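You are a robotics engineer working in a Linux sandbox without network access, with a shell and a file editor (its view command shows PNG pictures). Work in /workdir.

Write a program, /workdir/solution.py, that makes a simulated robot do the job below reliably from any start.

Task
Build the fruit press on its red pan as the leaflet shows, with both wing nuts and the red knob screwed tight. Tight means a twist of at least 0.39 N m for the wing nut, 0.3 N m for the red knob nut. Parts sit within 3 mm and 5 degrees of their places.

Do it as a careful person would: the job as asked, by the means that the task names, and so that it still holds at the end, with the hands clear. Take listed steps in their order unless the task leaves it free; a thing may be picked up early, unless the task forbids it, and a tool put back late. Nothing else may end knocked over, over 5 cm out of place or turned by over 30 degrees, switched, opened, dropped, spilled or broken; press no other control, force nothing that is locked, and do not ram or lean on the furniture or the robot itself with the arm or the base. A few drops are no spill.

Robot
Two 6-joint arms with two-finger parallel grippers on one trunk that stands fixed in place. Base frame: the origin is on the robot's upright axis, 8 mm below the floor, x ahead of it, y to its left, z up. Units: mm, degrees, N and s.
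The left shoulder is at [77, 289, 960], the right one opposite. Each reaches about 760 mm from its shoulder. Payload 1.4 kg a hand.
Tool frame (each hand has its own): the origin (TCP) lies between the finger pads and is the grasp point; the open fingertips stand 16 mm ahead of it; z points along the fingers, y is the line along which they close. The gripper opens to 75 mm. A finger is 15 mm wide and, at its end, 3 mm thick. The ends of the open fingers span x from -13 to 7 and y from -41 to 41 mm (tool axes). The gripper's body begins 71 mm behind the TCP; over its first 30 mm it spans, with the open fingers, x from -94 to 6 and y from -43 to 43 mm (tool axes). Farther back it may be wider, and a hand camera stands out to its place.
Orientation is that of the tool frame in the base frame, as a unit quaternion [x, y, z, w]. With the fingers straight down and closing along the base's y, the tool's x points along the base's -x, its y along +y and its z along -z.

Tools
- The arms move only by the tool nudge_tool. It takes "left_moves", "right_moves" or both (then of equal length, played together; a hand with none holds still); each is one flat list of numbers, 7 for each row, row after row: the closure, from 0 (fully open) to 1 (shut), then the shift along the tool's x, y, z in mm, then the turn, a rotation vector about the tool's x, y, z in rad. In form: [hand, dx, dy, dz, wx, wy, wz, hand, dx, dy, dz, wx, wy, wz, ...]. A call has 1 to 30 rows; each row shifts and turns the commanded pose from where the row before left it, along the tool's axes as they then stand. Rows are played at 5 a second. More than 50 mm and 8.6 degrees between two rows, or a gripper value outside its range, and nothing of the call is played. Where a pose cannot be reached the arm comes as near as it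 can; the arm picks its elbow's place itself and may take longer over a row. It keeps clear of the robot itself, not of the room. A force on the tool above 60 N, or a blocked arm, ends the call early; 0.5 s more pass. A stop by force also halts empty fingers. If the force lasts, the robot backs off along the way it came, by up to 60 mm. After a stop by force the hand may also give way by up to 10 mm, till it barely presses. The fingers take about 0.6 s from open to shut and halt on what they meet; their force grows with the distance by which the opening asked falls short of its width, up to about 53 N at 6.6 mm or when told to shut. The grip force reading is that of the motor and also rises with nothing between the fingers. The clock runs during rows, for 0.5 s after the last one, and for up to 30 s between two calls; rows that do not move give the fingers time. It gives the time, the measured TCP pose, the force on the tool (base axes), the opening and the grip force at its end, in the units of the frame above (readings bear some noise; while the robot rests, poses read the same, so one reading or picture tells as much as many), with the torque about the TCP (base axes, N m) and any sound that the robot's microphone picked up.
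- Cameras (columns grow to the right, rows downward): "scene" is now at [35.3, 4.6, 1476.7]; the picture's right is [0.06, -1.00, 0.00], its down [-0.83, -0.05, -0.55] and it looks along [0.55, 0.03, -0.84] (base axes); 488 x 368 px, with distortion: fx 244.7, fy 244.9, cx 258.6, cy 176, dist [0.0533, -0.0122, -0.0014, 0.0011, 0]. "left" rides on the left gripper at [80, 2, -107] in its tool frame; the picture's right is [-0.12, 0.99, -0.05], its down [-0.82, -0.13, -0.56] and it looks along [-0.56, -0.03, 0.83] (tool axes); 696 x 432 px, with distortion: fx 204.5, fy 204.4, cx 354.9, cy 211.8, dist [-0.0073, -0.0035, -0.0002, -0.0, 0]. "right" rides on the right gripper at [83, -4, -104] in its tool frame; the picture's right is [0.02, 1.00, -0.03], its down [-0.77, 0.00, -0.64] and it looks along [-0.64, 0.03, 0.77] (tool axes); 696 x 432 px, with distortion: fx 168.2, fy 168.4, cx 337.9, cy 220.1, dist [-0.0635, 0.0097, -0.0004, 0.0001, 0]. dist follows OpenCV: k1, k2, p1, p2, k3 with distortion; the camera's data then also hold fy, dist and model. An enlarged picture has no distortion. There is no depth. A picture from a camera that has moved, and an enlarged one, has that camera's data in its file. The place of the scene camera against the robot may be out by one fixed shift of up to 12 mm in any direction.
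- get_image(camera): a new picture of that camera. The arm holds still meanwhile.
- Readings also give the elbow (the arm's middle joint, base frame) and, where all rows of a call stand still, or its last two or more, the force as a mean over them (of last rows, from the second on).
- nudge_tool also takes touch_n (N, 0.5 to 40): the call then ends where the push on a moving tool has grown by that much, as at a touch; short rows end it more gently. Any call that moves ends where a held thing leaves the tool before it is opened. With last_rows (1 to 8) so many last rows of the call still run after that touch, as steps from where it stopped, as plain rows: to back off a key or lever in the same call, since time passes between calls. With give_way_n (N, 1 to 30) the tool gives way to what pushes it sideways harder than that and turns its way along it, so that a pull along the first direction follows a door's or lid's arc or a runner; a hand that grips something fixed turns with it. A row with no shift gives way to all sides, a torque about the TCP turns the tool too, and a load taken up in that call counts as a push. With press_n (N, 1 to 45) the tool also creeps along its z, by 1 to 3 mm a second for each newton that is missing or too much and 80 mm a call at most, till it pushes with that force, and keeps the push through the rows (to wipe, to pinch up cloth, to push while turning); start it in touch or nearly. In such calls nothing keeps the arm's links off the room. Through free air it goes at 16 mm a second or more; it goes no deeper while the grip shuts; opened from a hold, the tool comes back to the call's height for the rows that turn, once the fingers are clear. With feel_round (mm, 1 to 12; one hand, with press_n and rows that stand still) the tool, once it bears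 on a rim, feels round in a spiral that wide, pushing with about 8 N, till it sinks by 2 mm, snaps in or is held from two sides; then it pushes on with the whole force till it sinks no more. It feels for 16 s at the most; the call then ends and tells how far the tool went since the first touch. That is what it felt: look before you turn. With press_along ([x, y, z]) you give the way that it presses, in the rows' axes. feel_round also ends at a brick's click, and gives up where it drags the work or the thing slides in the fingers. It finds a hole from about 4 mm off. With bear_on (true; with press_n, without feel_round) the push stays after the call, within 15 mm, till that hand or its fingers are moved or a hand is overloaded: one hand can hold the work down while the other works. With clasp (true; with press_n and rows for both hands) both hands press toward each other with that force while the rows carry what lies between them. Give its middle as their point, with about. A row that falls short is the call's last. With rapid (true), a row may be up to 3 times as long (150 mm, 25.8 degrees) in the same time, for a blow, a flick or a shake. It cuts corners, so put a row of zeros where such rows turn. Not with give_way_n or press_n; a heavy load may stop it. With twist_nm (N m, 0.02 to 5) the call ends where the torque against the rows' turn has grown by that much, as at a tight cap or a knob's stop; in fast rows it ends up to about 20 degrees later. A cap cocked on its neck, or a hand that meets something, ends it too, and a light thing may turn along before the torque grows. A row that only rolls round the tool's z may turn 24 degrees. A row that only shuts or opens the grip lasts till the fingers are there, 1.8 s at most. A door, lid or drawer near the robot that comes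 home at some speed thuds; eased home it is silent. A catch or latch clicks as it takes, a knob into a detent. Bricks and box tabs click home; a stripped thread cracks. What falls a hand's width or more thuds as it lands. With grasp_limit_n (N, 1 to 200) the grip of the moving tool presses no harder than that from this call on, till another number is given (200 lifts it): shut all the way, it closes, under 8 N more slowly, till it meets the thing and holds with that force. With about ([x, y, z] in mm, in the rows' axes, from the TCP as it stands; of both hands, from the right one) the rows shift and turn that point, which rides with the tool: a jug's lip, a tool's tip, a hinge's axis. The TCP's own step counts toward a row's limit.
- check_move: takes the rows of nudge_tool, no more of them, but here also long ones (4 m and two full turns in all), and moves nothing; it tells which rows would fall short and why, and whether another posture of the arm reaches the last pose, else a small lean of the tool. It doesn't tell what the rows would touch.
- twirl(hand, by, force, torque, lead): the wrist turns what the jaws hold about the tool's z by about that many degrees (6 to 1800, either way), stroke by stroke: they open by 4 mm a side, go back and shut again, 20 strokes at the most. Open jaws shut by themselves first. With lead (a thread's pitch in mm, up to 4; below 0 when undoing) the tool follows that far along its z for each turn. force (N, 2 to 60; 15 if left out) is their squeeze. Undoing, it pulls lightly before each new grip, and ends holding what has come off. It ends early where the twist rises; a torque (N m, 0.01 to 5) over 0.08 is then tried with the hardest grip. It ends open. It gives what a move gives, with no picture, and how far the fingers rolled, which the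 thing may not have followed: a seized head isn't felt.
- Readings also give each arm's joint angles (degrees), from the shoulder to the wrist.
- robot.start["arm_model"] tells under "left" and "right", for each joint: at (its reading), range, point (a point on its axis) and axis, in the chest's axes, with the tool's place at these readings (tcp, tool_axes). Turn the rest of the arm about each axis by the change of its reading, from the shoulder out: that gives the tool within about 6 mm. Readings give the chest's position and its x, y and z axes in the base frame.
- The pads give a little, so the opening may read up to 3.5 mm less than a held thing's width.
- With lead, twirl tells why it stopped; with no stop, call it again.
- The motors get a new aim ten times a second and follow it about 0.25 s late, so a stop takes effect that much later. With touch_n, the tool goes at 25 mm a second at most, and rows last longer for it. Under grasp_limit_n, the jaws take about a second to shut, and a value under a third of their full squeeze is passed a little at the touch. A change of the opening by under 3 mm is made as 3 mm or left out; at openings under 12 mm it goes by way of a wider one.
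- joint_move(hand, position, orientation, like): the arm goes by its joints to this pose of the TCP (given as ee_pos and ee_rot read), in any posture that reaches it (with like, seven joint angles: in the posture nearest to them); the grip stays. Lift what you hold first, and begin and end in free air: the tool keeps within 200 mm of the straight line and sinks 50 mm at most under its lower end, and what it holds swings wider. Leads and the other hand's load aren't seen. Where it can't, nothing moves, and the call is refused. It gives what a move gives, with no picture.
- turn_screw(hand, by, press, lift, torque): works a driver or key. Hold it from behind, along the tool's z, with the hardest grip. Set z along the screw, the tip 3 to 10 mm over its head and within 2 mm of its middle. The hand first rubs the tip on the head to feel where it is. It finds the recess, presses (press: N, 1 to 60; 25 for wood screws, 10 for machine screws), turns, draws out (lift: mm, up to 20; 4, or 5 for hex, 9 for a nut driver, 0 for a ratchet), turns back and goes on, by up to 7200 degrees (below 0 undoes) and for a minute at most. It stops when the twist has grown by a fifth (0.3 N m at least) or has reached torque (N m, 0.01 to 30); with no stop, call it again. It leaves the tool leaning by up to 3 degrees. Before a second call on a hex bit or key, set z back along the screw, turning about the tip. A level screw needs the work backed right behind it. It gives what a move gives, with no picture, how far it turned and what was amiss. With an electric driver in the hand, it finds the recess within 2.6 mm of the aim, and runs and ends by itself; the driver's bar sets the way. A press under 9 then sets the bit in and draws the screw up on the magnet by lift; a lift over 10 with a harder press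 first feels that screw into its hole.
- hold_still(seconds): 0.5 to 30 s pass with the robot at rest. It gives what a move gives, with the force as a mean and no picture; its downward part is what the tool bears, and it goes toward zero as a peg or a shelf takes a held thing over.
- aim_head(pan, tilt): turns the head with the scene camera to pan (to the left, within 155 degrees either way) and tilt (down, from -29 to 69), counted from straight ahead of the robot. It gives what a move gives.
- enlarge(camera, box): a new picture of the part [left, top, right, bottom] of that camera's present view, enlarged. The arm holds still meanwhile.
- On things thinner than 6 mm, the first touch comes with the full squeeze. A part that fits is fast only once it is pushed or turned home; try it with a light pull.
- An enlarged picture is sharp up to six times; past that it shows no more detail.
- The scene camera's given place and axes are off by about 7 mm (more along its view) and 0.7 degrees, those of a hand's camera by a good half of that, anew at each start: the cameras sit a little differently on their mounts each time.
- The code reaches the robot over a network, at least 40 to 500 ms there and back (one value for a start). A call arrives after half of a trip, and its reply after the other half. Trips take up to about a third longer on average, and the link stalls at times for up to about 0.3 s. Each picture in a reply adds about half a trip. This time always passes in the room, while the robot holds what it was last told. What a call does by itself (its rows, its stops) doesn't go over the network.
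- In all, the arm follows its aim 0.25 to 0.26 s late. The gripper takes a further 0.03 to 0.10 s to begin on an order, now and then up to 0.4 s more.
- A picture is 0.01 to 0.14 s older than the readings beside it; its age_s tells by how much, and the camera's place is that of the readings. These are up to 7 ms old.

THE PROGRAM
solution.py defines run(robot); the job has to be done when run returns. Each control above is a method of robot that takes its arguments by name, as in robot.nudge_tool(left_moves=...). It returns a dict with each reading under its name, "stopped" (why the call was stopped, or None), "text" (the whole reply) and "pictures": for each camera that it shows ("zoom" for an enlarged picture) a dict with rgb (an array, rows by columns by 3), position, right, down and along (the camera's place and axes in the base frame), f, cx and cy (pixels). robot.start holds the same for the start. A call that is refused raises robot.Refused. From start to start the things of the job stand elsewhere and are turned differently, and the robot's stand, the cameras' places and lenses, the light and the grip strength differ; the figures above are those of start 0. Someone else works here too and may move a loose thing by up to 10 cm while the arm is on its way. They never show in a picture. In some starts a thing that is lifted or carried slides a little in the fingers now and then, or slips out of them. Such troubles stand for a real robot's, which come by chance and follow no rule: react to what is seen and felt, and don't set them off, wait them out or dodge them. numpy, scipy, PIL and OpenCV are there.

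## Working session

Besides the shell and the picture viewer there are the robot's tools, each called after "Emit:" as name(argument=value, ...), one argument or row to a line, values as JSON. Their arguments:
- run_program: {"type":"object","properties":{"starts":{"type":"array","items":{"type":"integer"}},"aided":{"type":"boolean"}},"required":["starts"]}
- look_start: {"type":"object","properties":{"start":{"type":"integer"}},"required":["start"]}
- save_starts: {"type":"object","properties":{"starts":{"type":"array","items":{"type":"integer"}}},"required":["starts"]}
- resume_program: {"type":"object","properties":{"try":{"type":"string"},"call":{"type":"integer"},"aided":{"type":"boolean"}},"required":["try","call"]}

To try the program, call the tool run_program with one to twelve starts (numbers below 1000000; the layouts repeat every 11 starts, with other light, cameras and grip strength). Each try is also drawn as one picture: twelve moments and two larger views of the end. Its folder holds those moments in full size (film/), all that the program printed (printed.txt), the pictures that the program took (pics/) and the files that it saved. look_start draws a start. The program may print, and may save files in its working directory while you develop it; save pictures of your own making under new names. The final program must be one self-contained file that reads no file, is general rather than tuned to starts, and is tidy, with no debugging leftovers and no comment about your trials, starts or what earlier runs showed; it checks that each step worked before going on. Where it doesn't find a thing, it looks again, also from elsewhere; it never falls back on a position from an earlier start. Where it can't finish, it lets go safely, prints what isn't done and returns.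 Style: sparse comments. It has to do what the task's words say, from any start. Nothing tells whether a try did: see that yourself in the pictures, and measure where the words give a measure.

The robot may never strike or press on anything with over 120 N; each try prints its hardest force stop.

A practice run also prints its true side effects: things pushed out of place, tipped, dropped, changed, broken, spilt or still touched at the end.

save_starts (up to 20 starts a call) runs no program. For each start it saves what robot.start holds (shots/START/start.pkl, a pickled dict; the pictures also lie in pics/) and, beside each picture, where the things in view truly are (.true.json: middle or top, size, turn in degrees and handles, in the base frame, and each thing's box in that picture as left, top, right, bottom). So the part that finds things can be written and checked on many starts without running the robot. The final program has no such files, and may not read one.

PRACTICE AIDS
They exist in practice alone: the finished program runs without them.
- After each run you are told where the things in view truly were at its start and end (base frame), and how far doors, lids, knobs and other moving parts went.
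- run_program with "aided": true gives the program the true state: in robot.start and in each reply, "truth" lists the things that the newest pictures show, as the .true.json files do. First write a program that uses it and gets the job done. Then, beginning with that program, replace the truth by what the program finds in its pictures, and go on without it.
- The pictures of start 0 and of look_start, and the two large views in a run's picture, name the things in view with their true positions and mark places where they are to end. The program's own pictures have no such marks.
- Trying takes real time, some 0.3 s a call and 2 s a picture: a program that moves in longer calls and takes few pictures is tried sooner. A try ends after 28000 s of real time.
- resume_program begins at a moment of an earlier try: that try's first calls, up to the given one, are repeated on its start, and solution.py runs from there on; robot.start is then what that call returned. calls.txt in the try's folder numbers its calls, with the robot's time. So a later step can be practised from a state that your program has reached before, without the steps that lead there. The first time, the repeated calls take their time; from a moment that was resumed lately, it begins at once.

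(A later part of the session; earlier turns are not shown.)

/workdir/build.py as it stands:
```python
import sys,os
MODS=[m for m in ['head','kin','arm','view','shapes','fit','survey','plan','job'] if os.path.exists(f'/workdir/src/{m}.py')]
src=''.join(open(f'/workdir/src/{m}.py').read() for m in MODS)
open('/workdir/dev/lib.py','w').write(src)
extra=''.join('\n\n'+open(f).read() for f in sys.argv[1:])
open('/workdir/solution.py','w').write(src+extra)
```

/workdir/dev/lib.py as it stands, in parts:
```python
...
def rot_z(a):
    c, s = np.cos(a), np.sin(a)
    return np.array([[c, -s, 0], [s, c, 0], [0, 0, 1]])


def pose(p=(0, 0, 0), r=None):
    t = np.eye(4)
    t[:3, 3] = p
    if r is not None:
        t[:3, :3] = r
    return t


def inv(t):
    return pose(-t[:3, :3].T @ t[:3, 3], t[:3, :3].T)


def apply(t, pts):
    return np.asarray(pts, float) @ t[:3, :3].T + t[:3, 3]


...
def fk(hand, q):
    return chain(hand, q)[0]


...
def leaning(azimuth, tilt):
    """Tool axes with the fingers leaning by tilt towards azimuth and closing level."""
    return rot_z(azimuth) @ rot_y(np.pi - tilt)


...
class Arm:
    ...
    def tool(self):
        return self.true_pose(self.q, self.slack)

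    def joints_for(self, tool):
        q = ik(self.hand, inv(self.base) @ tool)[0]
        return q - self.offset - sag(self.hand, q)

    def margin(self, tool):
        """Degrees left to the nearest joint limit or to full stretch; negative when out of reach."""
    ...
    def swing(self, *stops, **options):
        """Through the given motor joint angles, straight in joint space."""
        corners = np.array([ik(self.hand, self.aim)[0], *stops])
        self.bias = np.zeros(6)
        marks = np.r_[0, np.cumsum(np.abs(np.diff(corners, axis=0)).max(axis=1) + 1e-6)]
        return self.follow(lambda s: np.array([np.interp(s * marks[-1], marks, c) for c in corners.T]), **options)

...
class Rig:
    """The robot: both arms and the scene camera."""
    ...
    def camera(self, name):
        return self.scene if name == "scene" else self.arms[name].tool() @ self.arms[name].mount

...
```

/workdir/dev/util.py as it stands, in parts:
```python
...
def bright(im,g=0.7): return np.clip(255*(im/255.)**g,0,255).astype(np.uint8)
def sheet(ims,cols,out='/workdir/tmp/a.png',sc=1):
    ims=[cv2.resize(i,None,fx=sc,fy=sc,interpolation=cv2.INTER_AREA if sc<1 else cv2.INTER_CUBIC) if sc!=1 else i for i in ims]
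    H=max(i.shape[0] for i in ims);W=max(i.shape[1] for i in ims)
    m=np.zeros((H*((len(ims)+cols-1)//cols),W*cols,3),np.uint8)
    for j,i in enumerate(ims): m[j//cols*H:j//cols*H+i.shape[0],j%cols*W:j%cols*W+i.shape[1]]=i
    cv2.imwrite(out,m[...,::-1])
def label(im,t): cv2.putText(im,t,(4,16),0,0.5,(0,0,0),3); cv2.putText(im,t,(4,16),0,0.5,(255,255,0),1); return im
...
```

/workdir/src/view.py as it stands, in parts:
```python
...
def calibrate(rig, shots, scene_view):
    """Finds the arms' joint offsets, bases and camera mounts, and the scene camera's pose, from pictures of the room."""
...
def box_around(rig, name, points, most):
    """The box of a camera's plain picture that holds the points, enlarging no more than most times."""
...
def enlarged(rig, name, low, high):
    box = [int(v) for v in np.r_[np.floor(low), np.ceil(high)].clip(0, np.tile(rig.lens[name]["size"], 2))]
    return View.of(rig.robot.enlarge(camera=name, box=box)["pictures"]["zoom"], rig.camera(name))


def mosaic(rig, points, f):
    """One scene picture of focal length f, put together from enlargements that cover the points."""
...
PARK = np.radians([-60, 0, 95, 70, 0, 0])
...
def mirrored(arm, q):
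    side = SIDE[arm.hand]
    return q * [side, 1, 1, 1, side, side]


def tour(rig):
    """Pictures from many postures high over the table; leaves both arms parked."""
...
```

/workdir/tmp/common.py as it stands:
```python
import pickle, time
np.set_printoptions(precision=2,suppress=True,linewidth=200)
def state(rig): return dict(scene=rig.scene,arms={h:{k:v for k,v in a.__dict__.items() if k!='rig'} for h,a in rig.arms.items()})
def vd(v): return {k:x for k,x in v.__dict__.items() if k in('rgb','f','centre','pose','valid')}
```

View /workdir/tmp/a.png

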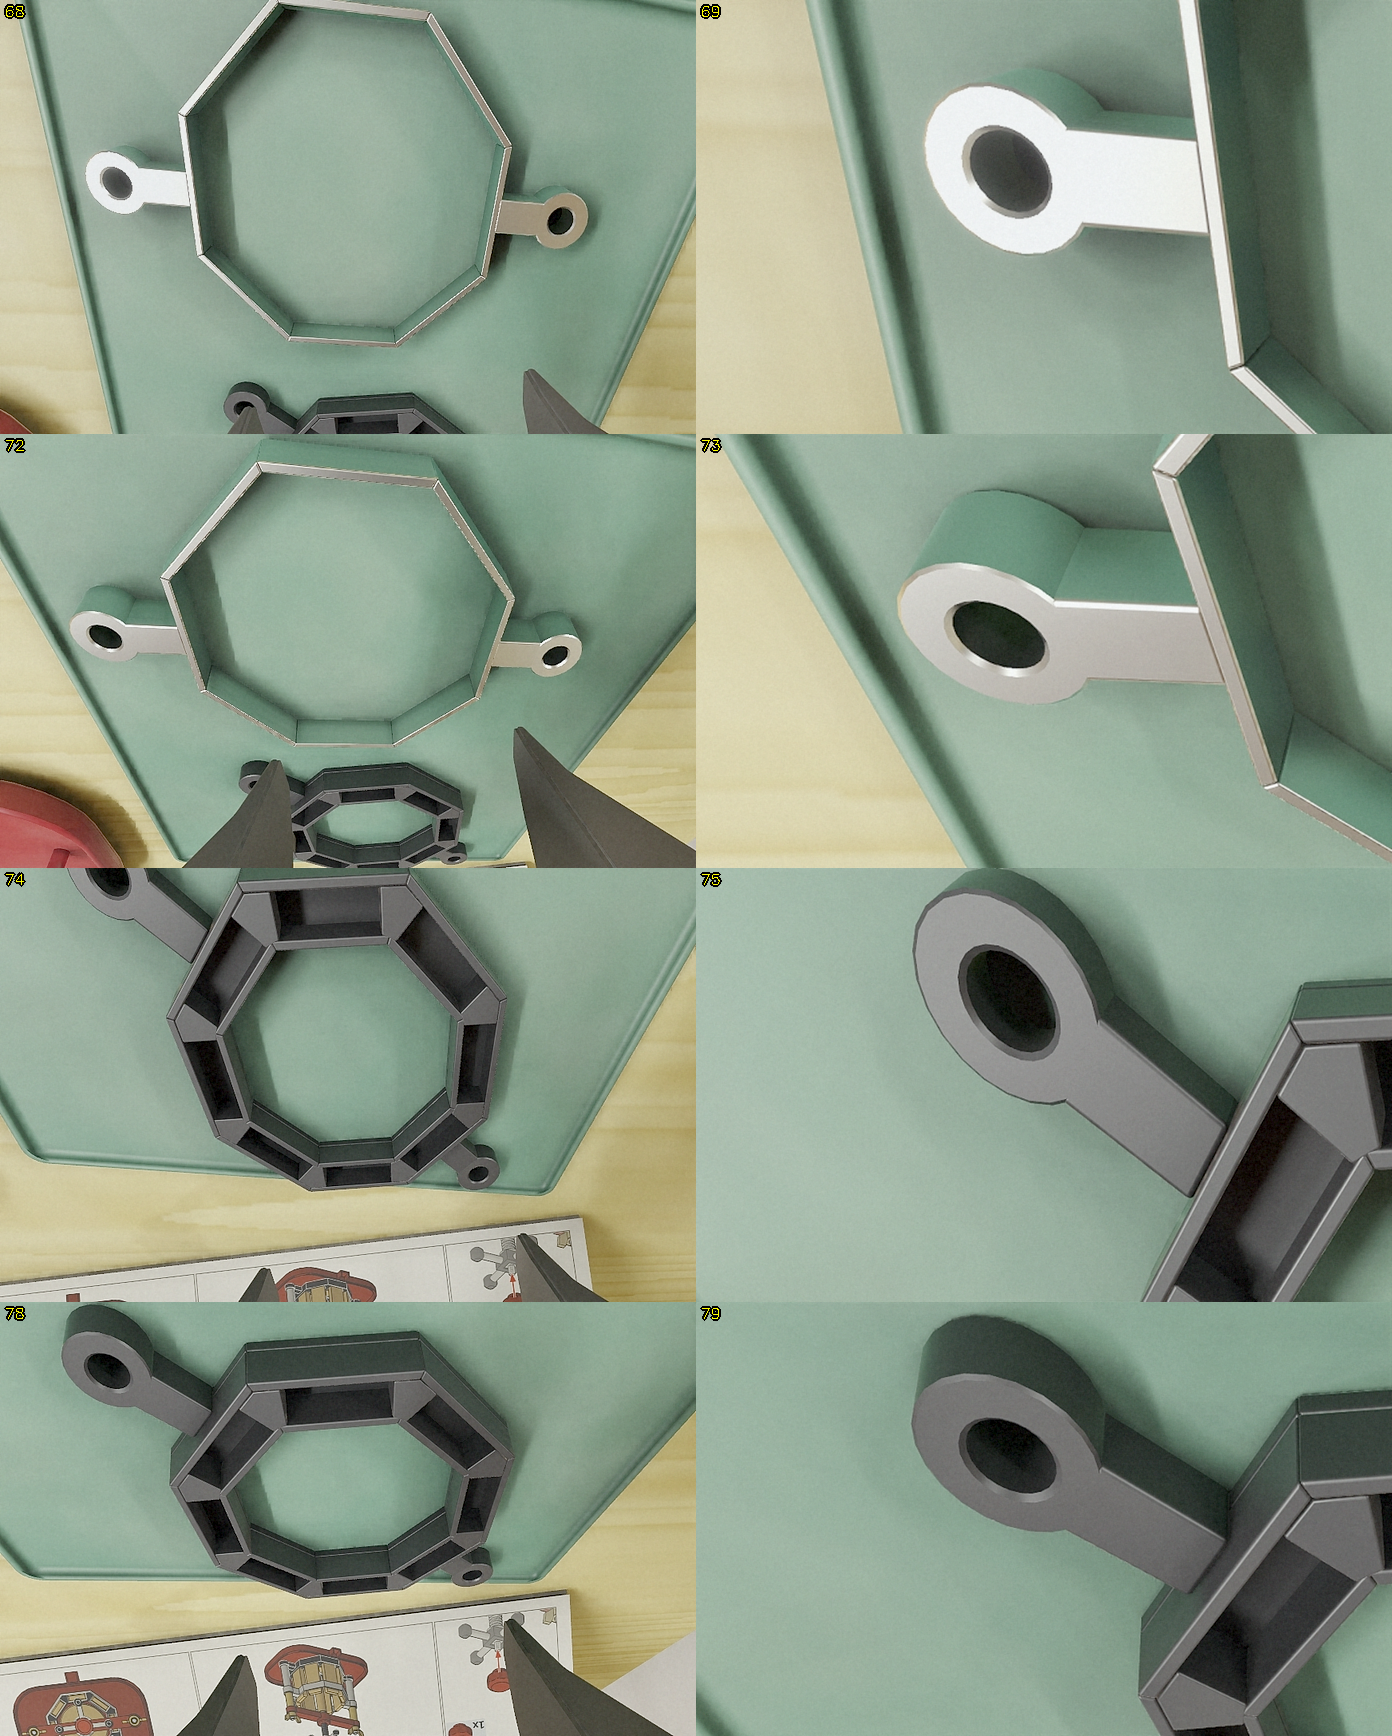

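```bash
cd /workdir && cat > tmp/t5.py <<'E'
def run(robot):
    rig=Rig(robot); shots=tour(rig)
    sv=mosaic(rig,np.array([[x,y,z] for x in (290,800) for y in (-380,520) for z in (745,800)]),950)
    print(calibrate(rig,shots,sv).astype(int))
    out=[dict(name='cal',h=s[0].hand,v=vd(s[3])) for s in shots]+[dict(name='scene',h='scene',v=vd(sv))]
    L,R=rig.arms['left'],rig.arms['right']
    def shoot(a,name,X,rad,most=7):
        h=a if a=='scene' else a.hand
        C=rig.camera(h); y=apply(inv(C),X)
        l=rig.lens[h]
        if y[2]<20 or abs(y[0]/y[2])*l['f']>l['size'][0]*.46 or abs(y[1]/y[2])*l['f']>l['size'][1]*.46: return
        pts=np.array(X)+rad*np.vstack([C[:3,:2].T,-C[:3,:2].T])
        v=enlarged(rig,h,*box_around(rig,h,pts,most))
        out.append(dict(h=h,name=name,v=vd(v),T={k:a.tool() for k,a in rig.arms.items()},w={k:a.width for k,a in rig.arms.items()}))
    def view(a,az,tilt,roll,p,top=1020):
        R_=leaning(np.radians(az),np.radians(tilt))@rot_z(np.radians(roll)); T=pose(p,R_)
        if a.margin(T)<0: print('notok',az,tilt,roll,p); return False
        def high(T):
            q=a.joints_for(T)
            while fk(a.hand,q)[2,3]<top: q=q-np.radians([0,1,0,0,0,0])
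            return q
        a.swing(high(a.goal),high(T),a.joints_for(T),rest=2); return True
    nutL=('nutL',[301,134,765],26); knob=('knob',[308,42,765],24); nutR=('nutR',[312,-7,765],26); sp=('spindle',[375,51,830],32); bar=('bar',[372,51,790],75)
    eL=('eyeL',[360,138,778],24); eR=('eyeR',[381,-37,778],24)
    for az,t,ro,p,what in [(-30,0,0,[345,110,830],[nutL,eL]),(-30,25,0,[275,150,790],[nutL]),(-75,25,0,[290,165,790],[nutL]),(-40,20,0,[280,65,790],[knob,nutR,bar,eR,eL]),(-45,0,0,[320,-20,860],[knob,nutR,eR]),
        (-20,35,0,[335,65,835],[sp,bar]),(-20,0,0,[440,30,900],[sp,bar]),(-70,30,0,[360,90,850],[sp])]:
        if view(L,az,t,ro,p,960):
            for f in what: shoot(L,*f)
    rl=('rodL',[576,165,910],26); rr=('rodR',[559,-8,910],26)
    for az,t,ro,p,what in [(-15,40,0,[535,175,925],[rl]),(-30,40,0,[525,10,930],[rr]),(-15,45,0,[610,160,975],[rl,('panL',[576,165,760],60)]),(-25,35,0,[560,80,900],[('pan',[568,78,760],100),('spout',[490,85,760],35)]),(-25,30,0,[470,100,820],[('pan',[568,78,760],80),('spout',[490,85,760],35)])]:
        if view(L,az,t,ro,p):
            for f in what: shoot(L,*f)
    view(L,10,20,0,[380,380,1000]); L.swing(mirrored(L,PARK))
    h=('handle',[378,-287,765],48); hub=('hub',[378,-287,765],20)
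    for az,t,ro,p,what in [(0,0,0,[435,-287,860],[h,hub]),(0,25,0,[330,-287,790],[h,hub,('sleeveS',[474,-322,775],28)]),(20,25,0,[335,-190,830],[('plate',[405,-160,815],70),('disc',[405,-160,765],45)]),(0,15,0,[500,-300,880],[('sleeveS',[474,-322,785],24),('sleeveL',[519,-256,800],26)]),(-10,30,0,[440,-315,815],[('sleeveS',[474,-322,775],26),('sleeveL',[519,-256,785],36)]),(0,50,0,[640,-290,860],[('stave',[685,-292,800],52),('stavetop',[685,-292,838],20)])]:
        if view(R,az,t,ro,p,960):
            for f in what: shoot(R,*f)
    view(R,10,20,0,[380,-300,1000]); R.swing(mirrored(R,PARK))
    pickle.dump(out,open('data.pkl','wb'))
E
python3 build.py tmp/common.py tmp/t5.py
```

```text
(no output)
```

Emit:
run_program(
  starts=[0],
  aided=true,
)

```text
start 0: the program ran to its end; ended at 179 s after 110 calls; force stops 0; side effects: none; picture: runs/008_start0/film.png
truly, at the start (base frame, mm): press pan middle [570.0, 83.0, 839.0], turned -96.0 degrees; foot ring middle [574.0, 381.0, 762.0], turned -129.0 degrees; oak stave middle [499.0, -147.0, 800.0], turned -137.0 degrees; oak stave middle [573.0, -178.0, 800.0], turned -81.0 degrees; oak stave middle [472.0, -121.0, 800.0], turned 86.0 degrees; oak stave middle [688.0, -291.0, 795.0], turned 127.0 degrees; oak stave middle [663.0, -112.0, 795.0], turned 3.0 degrees; oak stave middle [727.0, -131.0, 795.0], turned -101.0 degrees; oak stave middle [772.0, -175.0, 795.0], turned 62.0 degrees; oak stave middle [678.0, -192.0, 795.0], turned 173.0 degrees; long sleeve middle [522.0, -255.0, 783.0], turned 155.0 degrees; short sleeve middle [468.0, -259.0, 774.0], turned -105.0 degrees; long sleeve middle [487.0, -203.0, 783.0], turned -140.0 degrees; short sleeve middle [477.0,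 -321.0, 774.0], turned -8.0 degrees; top hoop middle [414.0, 365.0, 762.0], turned -92.0 degrees; press plate middle [408.0, -158.0, 815.0], turned 114.0 degrees
truly, at the end (base frame, mm): press pan middle [570.0, 83.0, 839.0], turned -96.0 degrees; foot ring middle [574.0, 381.0, 762.0], turned -129.0 degrees; oak stave middle [499.0, -147.0, 800.0], turned -137.0 degrees; oak stave middle [573.0, -178.0, 800.0], turned -81.0 degrees; oak stave middle [472.0, -121.0, 800.0], turned 86.0 degrees; oak stave middle [688.0, -291.0, 795.0], turned 127.0 degrees; oak stave middle [663.0, -112.0, 795.0], turned 3.0 degrees; oak stave middle [727.0, -131.0, 795.0], turned -101.0 degrees; oak stave middle [772.0, -175.0, 795.0], turned 62.0 degrees; oak stave middle [678.0, -192.0, 795.0], turned 173.0 degrees; long sleeve middle [522.0, -255.0, 783.0], turned 155.0 degrees; short sleeve middle [468.0, -259.0, 774.0], turned -105.0 degrees; long sleeve middle [487.0, -203.0, 783.0], turned -140.0 degrees; short sleeve middle [477.0, -321.0, 774.0], turned -8.0 degrees; top hoop middle [414.0, 365.0, 762.0], turned -92.0 degrees; press plate middle [408.0, -158.0, 815.0], turned 114.0 degrees
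[252 189 396 380 379 229 379 347 289 246 340 236   0 370 412 200 286 261 348 273 146 126 300]
notok -20 0 0 [440, 30, 900]
```

```bash
cd /workdir && cat > tmp/g.py <<'E'
import sys; sys.path.insert(0,'/workdir/dev')
from util import *
D=pickle.load(open('/workdir/runs/008_start0/data.pkl','rb'))
print(len(D))
ims=[label(bright(d['v']['rgb']),f"{i} {d['name']}") for i,d in enumerate(D) if i>22]
sheet(ims[:18],3,sc=0.8); sheet(ims[18:],3,'tmp/b.png',sc=0.8)
E
python3 tmp/g.py
```

```text
57
```

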